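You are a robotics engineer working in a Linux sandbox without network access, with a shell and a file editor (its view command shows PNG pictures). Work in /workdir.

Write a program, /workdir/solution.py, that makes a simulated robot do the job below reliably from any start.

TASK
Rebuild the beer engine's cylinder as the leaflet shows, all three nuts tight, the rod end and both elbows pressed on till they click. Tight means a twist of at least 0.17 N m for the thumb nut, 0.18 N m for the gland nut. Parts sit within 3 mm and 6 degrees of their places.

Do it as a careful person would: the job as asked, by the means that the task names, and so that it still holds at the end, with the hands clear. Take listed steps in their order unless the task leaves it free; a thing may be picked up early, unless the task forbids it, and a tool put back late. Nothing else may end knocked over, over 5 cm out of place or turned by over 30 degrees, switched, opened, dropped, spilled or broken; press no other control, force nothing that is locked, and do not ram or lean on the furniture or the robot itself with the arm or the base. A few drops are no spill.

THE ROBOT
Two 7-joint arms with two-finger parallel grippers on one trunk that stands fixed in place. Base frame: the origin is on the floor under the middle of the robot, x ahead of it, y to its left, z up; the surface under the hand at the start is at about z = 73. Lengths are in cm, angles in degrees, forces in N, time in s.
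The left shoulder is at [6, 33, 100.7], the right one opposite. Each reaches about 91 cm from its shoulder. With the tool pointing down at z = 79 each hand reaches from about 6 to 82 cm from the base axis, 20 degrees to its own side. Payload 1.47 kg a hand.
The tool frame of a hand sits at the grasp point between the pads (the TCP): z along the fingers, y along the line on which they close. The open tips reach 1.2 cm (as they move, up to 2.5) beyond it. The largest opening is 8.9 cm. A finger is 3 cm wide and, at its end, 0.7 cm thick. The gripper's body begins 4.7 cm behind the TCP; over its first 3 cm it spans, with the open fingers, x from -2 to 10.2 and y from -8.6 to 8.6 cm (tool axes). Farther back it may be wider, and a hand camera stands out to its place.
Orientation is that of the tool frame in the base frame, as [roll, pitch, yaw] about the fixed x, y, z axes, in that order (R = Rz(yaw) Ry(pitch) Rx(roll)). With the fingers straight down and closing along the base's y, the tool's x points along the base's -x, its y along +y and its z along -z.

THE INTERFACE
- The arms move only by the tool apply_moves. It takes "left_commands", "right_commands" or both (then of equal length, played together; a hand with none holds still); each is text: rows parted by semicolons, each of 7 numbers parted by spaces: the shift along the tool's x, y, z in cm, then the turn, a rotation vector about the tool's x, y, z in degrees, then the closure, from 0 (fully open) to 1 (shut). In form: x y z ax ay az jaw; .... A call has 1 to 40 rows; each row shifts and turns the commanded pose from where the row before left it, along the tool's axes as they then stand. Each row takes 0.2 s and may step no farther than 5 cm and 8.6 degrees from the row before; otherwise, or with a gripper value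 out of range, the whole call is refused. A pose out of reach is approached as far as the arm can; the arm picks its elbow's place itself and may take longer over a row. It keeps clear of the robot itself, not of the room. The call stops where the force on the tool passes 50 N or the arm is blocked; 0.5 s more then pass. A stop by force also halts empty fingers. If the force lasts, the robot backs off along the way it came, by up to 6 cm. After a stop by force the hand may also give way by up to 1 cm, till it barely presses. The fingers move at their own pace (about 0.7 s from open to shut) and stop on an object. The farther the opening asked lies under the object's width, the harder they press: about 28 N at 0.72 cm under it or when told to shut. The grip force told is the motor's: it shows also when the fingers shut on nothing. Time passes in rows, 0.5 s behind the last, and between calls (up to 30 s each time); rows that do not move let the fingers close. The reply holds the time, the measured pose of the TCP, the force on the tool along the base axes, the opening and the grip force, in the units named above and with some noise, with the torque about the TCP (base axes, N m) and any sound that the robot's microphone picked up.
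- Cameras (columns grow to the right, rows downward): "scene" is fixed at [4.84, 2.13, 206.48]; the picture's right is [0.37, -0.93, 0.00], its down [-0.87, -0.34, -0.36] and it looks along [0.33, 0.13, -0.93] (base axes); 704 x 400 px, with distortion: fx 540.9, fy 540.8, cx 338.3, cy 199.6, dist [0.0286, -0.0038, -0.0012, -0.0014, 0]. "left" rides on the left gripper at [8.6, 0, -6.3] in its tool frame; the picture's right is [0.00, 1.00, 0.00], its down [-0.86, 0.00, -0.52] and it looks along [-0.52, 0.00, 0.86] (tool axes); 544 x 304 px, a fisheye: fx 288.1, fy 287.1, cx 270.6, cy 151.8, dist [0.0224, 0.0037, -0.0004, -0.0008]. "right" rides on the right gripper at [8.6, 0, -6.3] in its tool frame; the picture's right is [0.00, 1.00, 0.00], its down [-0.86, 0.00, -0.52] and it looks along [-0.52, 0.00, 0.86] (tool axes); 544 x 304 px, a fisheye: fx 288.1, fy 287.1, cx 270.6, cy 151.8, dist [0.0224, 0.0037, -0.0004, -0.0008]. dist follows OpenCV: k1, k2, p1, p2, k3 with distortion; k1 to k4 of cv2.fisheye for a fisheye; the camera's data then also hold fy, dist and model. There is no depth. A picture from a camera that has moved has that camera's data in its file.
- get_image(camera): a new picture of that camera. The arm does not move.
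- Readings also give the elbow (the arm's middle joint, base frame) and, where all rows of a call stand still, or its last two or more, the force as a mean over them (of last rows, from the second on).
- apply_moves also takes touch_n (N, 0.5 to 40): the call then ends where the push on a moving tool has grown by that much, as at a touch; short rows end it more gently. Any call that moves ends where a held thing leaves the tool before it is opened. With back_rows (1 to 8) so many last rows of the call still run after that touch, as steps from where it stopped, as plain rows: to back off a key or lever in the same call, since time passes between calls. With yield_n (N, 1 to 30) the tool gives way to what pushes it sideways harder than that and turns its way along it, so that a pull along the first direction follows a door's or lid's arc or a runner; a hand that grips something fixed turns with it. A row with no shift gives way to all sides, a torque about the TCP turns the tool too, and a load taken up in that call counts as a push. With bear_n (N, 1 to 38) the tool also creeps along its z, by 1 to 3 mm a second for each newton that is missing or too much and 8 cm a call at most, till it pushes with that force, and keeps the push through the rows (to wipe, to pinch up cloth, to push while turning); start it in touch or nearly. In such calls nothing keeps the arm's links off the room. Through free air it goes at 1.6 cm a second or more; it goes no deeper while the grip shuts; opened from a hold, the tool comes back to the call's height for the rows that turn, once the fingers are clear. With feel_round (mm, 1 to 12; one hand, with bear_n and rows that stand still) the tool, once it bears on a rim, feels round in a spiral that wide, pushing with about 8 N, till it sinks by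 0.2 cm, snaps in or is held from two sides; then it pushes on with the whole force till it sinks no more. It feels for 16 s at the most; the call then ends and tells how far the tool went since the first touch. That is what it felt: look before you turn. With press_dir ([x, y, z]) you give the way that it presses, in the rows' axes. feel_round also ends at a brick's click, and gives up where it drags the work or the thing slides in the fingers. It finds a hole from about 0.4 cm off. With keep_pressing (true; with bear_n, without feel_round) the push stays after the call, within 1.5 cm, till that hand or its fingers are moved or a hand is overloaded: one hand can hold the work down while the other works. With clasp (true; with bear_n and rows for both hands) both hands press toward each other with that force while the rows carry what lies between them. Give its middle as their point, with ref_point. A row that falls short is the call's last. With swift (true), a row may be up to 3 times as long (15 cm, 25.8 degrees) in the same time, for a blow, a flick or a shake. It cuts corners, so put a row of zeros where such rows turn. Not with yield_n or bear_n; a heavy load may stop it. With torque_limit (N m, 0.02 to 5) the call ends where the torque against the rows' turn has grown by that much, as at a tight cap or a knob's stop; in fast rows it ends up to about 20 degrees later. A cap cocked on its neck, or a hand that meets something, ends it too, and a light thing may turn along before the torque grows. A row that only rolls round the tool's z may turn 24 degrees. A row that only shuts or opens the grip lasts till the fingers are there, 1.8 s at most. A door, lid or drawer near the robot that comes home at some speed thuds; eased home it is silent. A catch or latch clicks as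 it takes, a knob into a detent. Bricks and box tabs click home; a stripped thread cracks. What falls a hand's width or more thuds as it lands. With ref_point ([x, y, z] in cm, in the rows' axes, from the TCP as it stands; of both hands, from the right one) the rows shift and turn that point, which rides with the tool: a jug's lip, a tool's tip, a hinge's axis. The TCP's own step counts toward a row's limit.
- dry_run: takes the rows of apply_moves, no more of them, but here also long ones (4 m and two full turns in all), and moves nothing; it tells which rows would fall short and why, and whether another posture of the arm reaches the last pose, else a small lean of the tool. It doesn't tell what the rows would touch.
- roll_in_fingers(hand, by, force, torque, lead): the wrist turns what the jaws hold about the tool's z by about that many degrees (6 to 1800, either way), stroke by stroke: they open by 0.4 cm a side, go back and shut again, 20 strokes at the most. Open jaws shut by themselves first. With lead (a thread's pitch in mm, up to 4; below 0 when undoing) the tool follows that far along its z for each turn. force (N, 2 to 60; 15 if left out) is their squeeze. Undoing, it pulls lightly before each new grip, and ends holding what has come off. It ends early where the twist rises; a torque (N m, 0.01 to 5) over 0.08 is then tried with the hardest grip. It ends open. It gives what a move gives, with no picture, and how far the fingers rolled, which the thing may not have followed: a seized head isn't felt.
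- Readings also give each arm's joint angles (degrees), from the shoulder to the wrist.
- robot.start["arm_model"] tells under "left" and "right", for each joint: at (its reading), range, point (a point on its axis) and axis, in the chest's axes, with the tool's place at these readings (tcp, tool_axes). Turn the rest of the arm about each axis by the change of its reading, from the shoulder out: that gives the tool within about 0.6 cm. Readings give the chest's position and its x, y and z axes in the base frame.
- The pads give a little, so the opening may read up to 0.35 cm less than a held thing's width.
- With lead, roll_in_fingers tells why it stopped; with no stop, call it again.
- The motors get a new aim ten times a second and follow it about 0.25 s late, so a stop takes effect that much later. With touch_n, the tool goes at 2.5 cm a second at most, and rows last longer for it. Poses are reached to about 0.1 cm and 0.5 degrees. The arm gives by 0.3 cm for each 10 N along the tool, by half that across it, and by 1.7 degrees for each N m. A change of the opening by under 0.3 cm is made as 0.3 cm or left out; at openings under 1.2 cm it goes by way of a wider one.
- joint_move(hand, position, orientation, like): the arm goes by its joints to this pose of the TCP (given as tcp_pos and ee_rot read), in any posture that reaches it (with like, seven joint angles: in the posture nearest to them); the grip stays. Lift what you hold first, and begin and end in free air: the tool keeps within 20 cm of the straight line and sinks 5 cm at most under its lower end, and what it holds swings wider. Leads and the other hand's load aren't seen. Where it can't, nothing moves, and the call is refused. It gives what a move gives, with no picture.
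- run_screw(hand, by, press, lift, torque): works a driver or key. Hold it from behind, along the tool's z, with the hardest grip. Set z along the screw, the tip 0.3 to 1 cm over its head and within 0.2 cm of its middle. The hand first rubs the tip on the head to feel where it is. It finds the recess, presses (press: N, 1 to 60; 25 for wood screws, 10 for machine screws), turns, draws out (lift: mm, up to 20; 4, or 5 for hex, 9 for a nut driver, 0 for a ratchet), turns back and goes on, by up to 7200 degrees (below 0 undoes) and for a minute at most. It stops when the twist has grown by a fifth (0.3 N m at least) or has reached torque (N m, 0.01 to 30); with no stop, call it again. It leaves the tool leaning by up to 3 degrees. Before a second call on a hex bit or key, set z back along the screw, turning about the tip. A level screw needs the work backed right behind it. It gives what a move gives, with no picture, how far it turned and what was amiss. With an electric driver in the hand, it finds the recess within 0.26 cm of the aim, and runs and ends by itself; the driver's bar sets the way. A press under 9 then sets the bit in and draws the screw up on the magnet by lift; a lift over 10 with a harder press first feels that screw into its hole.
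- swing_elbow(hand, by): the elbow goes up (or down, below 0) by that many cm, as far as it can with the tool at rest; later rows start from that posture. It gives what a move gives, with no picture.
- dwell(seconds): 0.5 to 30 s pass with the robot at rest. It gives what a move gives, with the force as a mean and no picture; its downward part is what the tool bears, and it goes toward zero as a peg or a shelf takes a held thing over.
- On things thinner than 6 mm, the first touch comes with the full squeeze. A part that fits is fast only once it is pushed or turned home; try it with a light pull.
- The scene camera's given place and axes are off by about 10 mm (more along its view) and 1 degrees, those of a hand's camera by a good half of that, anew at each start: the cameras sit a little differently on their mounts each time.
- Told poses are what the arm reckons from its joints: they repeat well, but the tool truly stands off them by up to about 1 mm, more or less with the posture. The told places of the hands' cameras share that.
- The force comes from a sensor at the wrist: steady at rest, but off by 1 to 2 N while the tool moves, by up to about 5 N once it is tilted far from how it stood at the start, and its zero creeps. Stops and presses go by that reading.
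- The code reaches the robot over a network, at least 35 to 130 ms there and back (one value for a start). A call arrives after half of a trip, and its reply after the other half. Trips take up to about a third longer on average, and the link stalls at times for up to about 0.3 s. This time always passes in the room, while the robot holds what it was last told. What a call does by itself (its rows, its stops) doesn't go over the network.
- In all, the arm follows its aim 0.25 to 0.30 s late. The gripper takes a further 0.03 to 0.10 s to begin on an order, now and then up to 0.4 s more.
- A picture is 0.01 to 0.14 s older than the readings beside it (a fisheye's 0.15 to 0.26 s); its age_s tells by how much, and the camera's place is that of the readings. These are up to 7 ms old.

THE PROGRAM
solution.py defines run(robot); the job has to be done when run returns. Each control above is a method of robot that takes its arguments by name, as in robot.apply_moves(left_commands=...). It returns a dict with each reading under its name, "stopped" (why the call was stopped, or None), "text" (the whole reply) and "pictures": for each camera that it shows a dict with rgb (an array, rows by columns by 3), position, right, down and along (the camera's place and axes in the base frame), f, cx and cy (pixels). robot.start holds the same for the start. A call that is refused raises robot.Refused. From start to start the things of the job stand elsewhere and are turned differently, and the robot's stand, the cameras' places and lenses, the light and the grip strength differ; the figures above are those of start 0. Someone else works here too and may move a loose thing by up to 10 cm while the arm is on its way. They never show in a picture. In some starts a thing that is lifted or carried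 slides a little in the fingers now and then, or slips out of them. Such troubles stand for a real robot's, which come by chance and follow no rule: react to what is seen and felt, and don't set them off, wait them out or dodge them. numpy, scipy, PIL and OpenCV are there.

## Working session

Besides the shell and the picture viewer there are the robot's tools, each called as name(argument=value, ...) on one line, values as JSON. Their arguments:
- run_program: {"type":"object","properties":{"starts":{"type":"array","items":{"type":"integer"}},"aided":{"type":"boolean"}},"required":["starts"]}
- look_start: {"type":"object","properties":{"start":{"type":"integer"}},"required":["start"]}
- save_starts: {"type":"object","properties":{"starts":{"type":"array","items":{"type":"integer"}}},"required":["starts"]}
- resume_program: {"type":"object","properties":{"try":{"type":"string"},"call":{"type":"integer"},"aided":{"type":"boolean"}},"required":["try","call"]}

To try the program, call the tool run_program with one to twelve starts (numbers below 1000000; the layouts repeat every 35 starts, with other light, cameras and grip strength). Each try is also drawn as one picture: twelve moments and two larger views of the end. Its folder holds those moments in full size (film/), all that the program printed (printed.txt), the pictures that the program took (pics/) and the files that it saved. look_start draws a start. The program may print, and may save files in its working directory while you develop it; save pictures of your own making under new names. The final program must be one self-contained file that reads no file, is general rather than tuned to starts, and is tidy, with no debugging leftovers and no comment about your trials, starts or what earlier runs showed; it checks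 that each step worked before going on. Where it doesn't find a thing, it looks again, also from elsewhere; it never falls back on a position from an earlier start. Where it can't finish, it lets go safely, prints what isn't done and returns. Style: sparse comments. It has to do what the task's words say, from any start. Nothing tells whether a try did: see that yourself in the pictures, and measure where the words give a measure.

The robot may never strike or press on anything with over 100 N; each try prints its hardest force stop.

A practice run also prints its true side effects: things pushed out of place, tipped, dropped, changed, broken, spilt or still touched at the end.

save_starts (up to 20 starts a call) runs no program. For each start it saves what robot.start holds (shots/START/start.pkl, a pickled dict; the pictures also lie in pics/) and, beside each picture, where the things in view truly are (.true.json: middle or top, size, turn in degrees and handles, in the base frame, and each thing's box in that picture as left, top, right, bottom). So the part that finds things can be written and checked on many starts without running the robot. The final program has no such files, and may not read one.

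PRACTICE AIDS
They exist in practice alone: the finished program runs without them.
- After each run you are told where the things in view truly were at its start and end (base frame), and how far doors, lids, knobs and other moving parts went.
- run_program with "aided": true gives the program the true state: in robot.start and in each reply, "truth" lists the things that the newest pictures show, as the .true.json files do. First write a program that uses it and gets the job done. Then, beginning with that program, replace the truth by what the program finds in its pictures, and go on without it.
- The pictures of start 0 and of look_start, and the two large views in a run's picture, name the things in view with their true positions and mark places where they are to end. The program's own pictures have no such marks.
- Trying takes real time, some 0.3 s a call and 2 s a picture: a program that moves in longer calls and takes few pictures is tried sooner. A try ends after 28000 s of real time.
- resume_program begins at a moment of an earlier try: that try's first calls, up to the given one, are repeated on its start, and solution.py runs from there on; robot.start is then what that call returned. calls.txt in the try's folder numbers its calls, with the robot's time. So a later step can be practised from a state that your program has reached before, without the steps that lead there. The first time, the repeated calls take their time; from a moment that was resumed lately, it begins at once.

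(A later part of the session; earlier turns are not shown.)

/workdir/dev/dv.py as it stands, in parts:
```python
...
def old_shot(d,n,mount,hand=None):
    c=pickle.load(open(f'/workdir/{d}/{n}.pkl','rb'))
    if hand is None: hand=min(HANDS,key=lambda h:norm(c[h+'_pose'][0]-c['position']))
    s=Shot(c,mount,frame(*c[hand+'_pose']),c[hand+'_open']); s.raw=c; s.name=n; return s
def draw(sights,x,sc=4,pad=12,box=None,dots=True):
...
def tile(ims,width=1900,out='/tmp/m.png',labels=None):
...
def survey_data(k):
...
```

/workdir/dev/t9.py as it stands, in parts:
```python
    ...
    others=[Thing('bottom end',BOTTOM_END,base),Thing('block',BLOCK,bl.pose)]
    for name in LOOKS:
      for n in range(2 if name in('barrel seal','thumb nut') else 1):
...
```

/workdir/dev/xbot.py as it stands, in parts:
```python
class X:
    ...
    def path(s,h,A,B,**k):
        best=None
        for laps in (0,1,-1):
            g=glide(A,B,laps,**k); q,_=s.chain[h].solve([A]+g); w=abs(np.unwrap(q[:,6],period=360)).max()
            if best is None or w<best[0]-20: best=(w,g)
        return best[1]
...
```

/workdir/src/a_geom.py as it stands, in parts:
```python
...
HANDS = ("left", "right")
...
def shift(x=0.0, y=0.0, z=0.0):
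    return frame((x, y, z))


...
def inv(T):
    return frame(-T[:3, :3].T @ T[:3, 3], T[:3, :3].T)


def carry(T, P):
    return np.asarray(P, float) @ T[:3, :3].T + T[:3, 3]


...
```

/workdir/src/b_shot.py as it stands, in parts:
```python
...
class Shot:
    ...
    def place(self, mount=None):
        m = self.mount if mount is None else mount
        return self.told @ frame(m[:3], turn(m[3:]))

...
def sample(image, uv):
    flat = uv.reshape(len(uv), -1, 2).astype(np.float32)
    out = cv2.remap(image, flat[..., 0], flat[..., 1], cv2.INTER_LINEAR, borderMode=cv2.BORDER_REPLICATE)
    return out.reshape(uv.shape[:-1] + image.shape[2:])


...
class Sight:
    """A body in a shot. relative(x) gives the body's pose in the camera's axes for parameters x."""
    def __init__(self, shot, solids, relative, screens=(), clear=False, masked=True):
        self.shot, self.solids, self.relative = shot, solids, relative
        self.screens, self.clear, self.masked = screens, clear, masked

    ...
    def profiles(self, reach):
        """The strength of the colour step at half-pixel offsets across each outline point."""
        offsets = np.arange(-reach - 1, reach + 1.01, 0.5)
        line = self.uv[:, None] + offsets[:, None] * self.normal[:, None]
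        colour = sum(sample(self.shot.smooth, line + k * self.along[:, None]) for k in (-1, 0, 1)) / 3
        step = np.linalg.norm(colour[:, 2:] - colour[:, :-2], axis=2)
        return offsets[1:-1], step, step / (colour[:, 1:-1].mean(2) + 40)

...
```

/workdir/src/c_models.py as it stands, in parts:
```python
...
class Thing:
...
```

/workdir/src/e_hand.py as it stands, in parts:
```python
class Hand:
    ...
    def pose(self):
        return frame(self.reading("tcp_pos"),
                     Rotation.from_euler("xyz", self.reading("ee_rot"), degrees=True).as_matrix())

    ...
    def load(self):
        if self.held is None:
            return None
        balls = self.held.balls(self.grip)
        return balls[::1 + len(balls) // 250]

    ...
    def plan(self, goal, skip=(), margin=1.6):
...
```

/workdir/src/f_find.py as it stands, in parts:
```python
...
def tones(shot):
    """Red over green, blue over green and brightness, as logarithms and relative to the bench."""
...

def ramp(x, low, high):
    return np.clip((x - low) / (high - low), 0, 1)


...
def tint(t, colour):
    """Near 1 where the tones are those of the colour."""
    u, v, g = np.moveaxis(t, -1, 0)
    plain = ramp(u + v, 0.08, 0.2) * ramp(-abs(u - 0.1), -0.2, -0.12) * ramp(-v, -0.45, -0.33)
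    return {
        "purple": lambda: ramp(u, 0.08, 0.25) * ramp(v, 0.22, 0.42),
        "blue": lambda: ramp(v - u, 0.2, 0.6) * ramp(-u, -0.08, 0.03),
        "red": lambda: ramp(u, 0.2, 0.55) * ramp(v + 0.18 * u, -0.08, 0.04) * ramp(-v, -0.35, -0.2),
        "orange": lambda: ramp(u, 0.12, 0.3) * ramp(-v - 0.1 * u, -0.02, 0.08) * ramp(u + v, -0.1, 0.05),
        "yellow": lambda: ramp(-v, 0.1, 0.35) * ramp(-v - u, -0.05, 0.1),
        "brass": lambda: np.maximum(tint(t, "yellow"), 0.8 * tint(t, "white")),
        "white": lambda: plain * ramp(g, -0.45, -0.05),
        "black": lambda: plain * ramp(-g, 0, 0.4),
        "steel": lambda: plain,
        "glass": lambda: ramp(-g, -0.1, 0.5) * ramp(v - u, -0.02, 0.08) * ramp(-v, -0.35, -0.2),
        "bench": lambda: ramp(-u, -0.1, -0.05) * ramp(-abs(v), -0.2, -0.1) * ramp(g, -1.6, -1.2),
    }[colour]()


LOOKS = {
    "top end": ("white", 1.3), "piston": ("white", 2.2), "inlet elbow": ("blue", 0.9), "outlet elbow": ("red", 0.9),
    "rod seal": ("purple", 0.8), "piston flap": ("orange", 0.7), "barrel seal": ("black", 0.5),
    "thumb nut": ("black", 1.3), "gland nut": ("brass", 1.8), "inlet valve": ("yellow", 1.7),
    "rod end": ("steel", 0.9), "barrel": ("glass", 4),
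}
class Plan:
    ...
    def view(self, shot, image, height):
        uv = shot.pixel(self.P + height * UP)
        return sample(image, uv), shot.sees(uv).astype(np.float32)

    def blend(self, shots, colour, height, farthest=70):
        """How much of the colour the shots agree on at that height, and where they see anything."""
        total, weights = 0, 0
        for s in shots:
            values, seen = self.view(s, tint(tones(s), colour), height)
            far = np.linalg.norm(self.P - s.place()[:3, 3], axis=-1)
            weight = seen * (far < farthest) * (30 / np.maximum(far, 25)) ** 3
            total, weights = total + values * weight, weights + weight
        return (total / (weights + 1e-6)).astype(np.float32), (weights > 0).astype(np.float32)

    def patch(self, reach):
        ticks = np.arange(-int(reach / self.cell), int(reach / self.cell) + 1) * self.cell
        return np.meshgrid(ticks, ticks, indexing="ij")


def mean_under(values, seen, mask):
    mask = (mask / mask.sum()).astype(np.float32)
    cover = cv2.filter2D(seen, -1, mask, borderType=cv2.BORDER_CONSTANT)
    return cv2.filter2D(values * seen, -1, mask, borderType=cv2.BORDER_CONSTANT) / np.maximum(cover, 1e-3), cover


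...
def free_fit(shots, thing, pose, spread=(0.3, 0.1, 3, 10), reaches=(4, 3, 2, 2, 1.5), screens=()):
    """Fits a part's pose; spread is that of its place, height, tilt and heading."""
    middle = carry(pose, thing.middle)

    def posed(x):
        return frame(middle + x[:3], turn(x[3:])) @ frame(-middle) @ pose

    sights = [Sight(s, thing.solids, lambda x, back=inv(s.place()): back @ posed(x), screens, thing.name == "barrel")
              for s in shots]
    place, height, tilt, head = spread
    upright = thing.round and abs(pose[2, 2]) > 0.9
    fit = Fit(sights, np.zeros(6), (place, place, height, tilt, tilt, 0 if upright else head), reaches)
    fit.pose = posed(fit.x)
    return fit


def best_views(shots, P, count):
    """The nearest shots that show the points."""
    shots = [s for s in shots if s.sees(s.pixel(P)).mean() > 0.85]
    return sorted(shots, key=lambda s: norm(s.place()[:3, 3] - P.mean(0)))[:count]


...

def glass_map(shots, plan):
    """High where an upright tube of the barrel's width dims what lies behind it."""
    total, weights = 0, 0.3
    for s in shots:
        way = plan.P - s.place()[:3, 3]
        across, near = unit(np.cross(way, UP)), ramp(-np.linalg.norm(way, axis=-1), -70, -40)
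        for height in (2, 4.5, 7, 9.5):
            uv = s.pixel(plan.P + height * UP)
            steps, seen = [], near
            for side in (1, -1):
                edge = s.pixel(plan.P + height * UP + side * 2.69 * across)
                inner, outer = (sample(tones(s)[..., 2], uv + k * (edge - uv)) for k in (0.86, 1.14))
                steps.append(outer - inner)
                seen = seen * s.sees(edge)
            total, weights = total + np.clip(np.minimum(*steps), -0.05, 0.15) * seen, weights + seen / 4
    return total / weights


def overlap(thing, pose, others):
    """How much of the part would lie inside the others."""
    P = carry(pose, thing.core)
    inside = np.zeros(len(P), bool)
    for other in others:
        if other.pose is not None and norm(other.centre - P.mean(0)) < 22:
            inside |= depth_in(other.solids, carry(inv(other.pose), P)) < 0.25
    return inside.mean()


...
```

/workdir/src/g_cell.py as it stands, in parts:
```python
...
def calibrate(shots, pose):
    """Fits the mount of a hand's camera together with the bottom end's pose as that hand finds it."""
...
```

View /tmp/m.png

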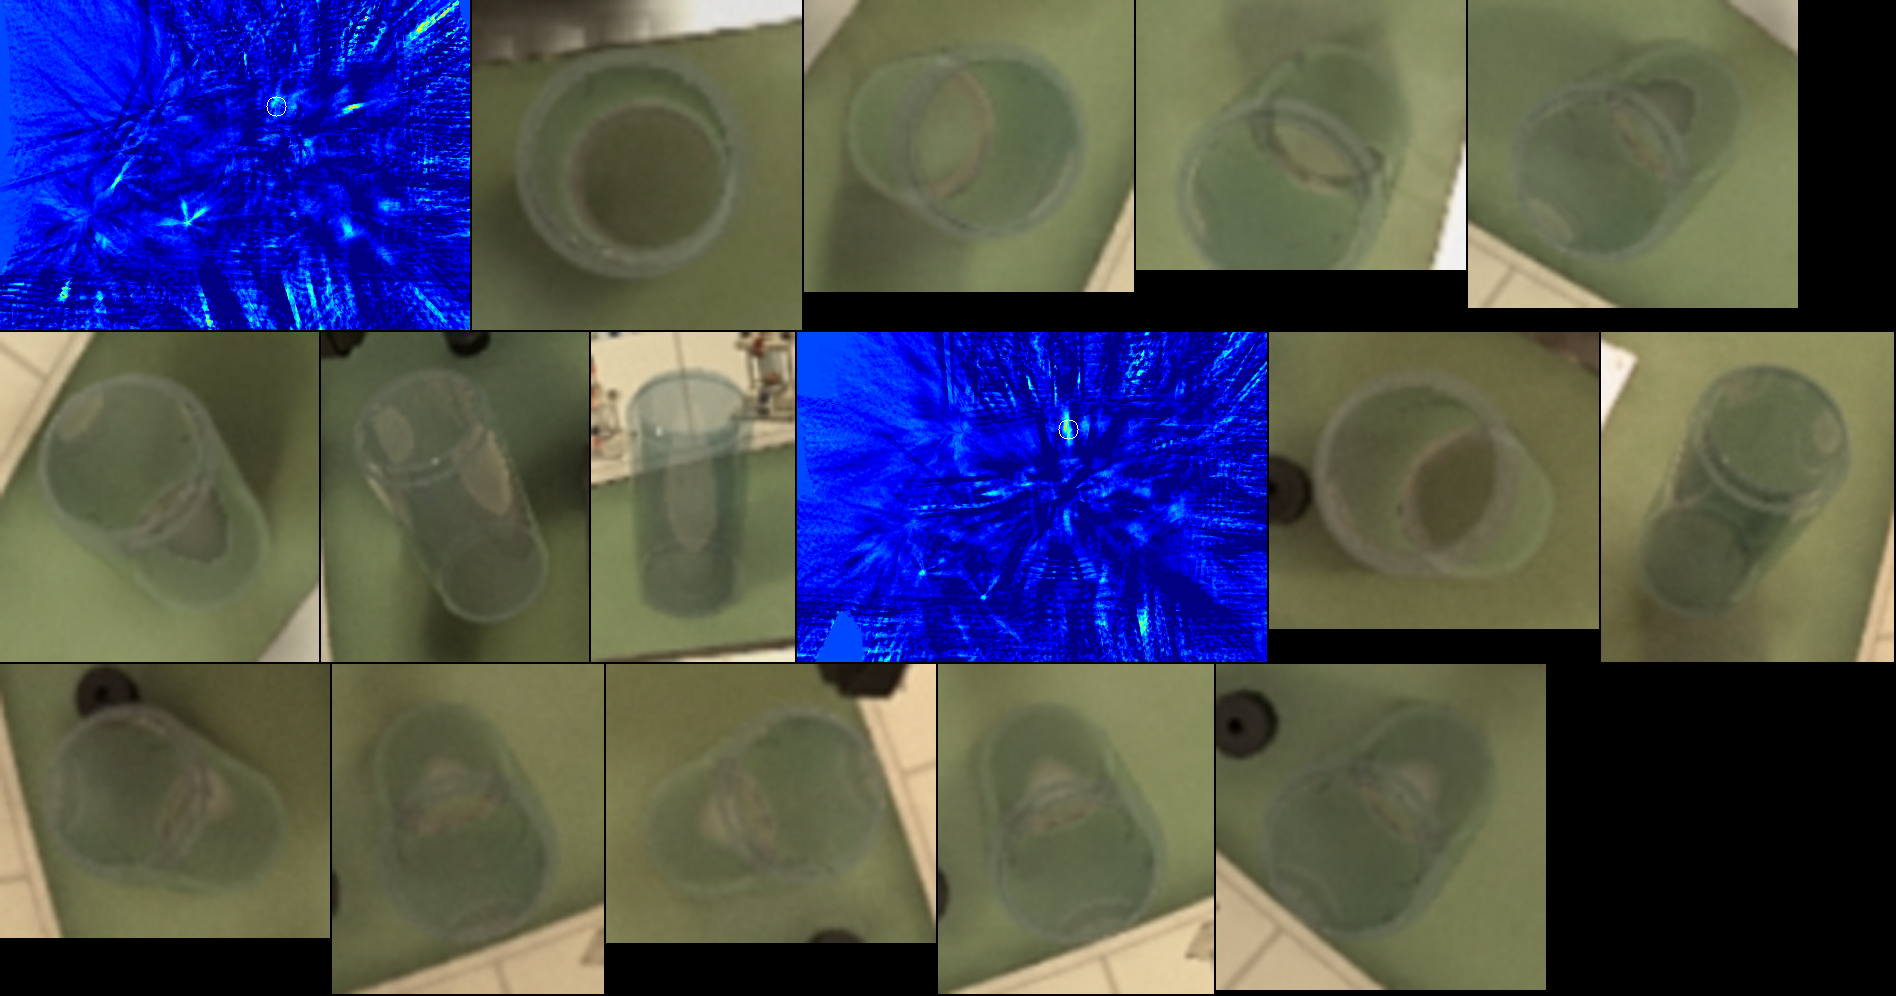

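```bash
cd /workdir; cat > dev/t12.py <<'E'
import sys; sys.path.insert(0,'dev')
from dv import *
ims=[]
for k in (47,36,41):
    shots,base,truth,sc=survey_data(k)
    c=[t for t in truth if t['name']=='cylinder barrel'][0]['centre']
    th=Thing('barrel'); pose=shift(c[0],c[1],73)
    for s in best_views(shots,carry(pose,th.core),8)[::2]:
        t=tones(s)
        for ch in (t[...,1]*700+80,t[...,0]*700+128):
            s.rgb=np.dstack([np.clip(ch,0,255).astype(np.uint8)]*3)
            ims.append(draw([Sight(s,th.solids,lambda x:inv(s.place())@pose,clear=True)],None,sc=235,dots=False))
tile(ims)
E
python3 dev/t12.py
```

```text
(no output)
```

View /tmp/m.png

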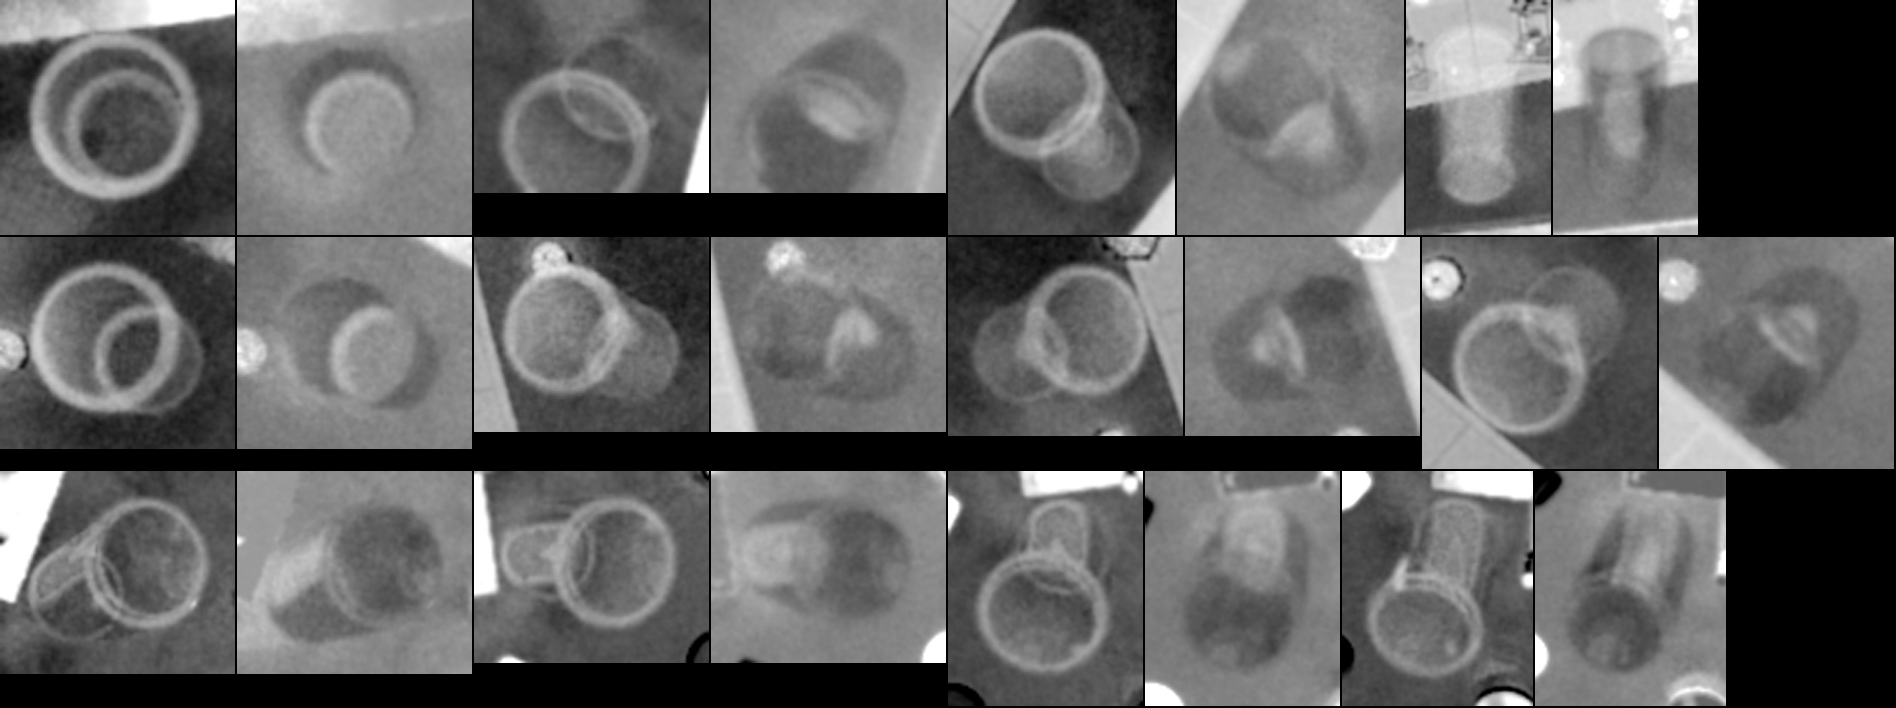

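```bash
cd /workdir; python3 - <<'E'
s=open('src/f_find.py').read()
i=s.index('def glass_map'); j=s.index('def overlap')
s=s[:i]+'''def glass_map(shots, plan):
    """High where the barrel stands: it tinges what lies behind it blue, and its upper rim most of all."""
    def ridges(t):
        blue = np.ascontiguousarray(t[..., 1])
        return ramp(cv2.morphologyEx(blue, cv2.MORPH_TOPHAT, np.ones((11, 11), np.uint8)), 0.015, 0.08)

    r = np.hypot(*plan.patch(4.5))
    terms = [(2, ridges, 11.3, (r > 2.1) & (r < 2.65), (r > 2.9) & (r < 3.6))]
    terms += [(1, lambda t: tint(t, "glass"), height, r < 2.4, (r > 3.3) & (r < 4.4)) for height in (1.5, 6)]
    score = 0
    for weight, response, height, inside, around in terms:
        values, seen = plan.blend(shots, response, height)
        mean, cover = mean_under(values, seen, inside)
        score = score + weight * (mean - mean_under(values, seen, around)[0]) * (cover > 0.6)
    return score / 3


'''+s[j:]
s=s.replace('''"glass": lambda: ramp(-g, -0.1, 0.5) * ramp(v - u, -0.02, 0.08) * ramp(-v, -0.35, -0.2),''','''"glass": lambda: ramp(v - u, 0, 0.1) * ramp(-v, -0.35, -0.2) * ramp(-g, -0.15, 0.05),''')
s=s.replace('''            values, seen = self.view(s, tint(tones(s), colour), height)''','''            values, seen = self.view(s, colour(tones(s)) if callable(colour) else tint(tones(s), colour), height)''')
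s=s.replace('''    place, height, tilt, head = spread
    upright''','''    for s in sights if thing.name == "barrel" else ():
        s.image = glassy(s.shot)
    place, height, tilt, head = spread
    upright''')
s=s.replace('''def ramp(x, low, high):''','''def glassy(shot):
    """The picture with its faint bluish tinges brought out."""
    u, v, g = np.moveaxis(tones(shot), -1, 0)
    image = np.dstack([250 * v, 200 * (v - u), 60 * g])
    return image + 100 - image.mean(2, keepdims=True) * 0.5


def ramp(x, low, high):''')
open('src/f_find.py','w').write(s)
s=open('src/b_shot.py').read()
s=s.replace("self.shot, self.solids, self.relative = shot, solids, relative","self.shot, self.image, self.solids, self.relative = shot, shot.smooth, solids, relative")
s=s.replace("sample(self.shot.smooth, line","sample(self.image, line")
open('src/b_shot.py','w').write(s)
s=open('dev/t9.py').read()
s=s.replace("    for name in LOOKS:","    for name in (os.environ.get('N','').split(',') if os.environ.get('N') else LOOKS):")
open('dev/t9.py','w').write(s)
E
time N=barrel python3 dev/t9.py 35 36 37 38 39 40 41 42 43 44 45 46 47
```

```text
35 lf 0.1 0.64 blk -20.08 -0.01 0.7 0.82 | G[0.56, 0.28, 0.27] ba:16/16 t 3
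36 lf 0.1 0.79 blk -19.97 -0.04 -0.0 0.94 | G[0.59, 0.23, 0.19] ba:13/11 t 2
37 lf 0.1 0.83 blk -19.99 -0.01 0.1 0.98 | G[0.77, 0.17, 0.16] ba:19/17 t 2
38 lf 0.1 0.85 blk -19.96 -0.01 0.0 0.97 | G[0.54, 0.44, 0.3] ba:14/14 t 3
39 lf 0.0 0.88 blk -19.93 0.02 0.0 0.97 | G[0.58, 0.31, 0.24] ba:15/15 t 3
40 lf 0.1 0.72 blk -19.87 0.03 -0.1 0.88 | G[0.52, 0.23, 0.19] ba:11/10 t 3
41 lf 0.1 0.81 blk -19.93 0.03 0.0 0.96 | G[0.51, 0.26, 0.21] ba:11/9 t 2
42 lf 0.1 0.76 blk -19.94 0.04 -0.0 0.91 | G[0.55, 0.27, 0.26] ba:10/9 t 2
43 lf 0.2 0.84 blk -20.00 -0.02 0.0 0.93 | G[0.6, 0.24, 0.21] ba:10/10 t 3
44 lf 0.1 0.86 blk -19.95 0.01 -0.1 0.97 | G[0.6, 0.27, 0.18] ba:9/8 t 3
45 lf 0.1 0.70 blk -19.88 0.02 -0.3 0.89 | G[0.51, 0.26, 0.21] ba:10/9 t 3
46 lf 0.1 0.88 blk -19.95 -0.01 -0.1 0.96 | G[0.57, 0.19, 0.18] ba:10/9 t 3
47 lf 0.1 0.83 blk -19.96 0.01 0.0 0.98 | G[0.53, 0.24, 0.18] ba:11/10 t 2
real	0m50.833s
user	0m51.213s
sys	0m0.597s
```

```bash
cd /workdir; cat > dev/t13.py <<'E'
import sys; sys.path.insert(0,'dev')
from dv import *
M=pickle.load(open('/tmp/M0.pkl','rb'))
ims=[]
shots=[old_shot('runs/005_start0',n,M['left'],'left') for n in('barrel_0','barrel_1')]
th=Thing('barrel'); f=free_fit(shots,th,shift(51,47.3,73),(0.3,.1,.3,0),(5,4,3,2,2)); print(f.pose[:3,3],f.shares)
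for s in shots:
    sg=Sight(s,th.solids,lambda x:inv(s.place())@f.pose,clear=True)
    ims.append(draw([sg],None,sc=620,dots=False))
    s.rgb=np.clip((glassy(s)-100)*3+70,0,255).astype(np.uint8)
    ims.append(draw([sg],None,sc=620,dots=False)); ims.append(draw([sg],None,sc=620))
tile(ims)
shots,base,truth,sc=survey_data(35)
for h in HANDS:
    m=[s for s in shots if s.cam==h]; f=calibrate(m,base); print(f.x.round(2),np.round(f.shares,2))
E
python3 dev/t13.py
```

```text
[50.913 47.249 72.973] [0.18118658661842346, 0.12175426632165909]
[ 0.08 -0.1  -0.68 -0.03  0.8   0.17 -0.17  0.01  0.03  0.  ] [0.81 0.79 0.81 0.76 0.78 0.81 0.82 0.91 1.   0.98 0.98 0.99 0.99 0.99 0.98 0.96 0.89 0.99 0.99 0.99 0.97 0.99 0.97 0.57]
[-0.54  0.81  1.64  0.18 -0.24  0.37 -0.    0.   -0.    0.  ] [0.76 0.76 0.86 0.8  0.83 0.83 0.96 0.94 0.   0.99 0.99 0.99 1.   1.   0.67 0.96 0.85 0.94 0.89 0.84 1.   0.98 0.93 0.97]
```

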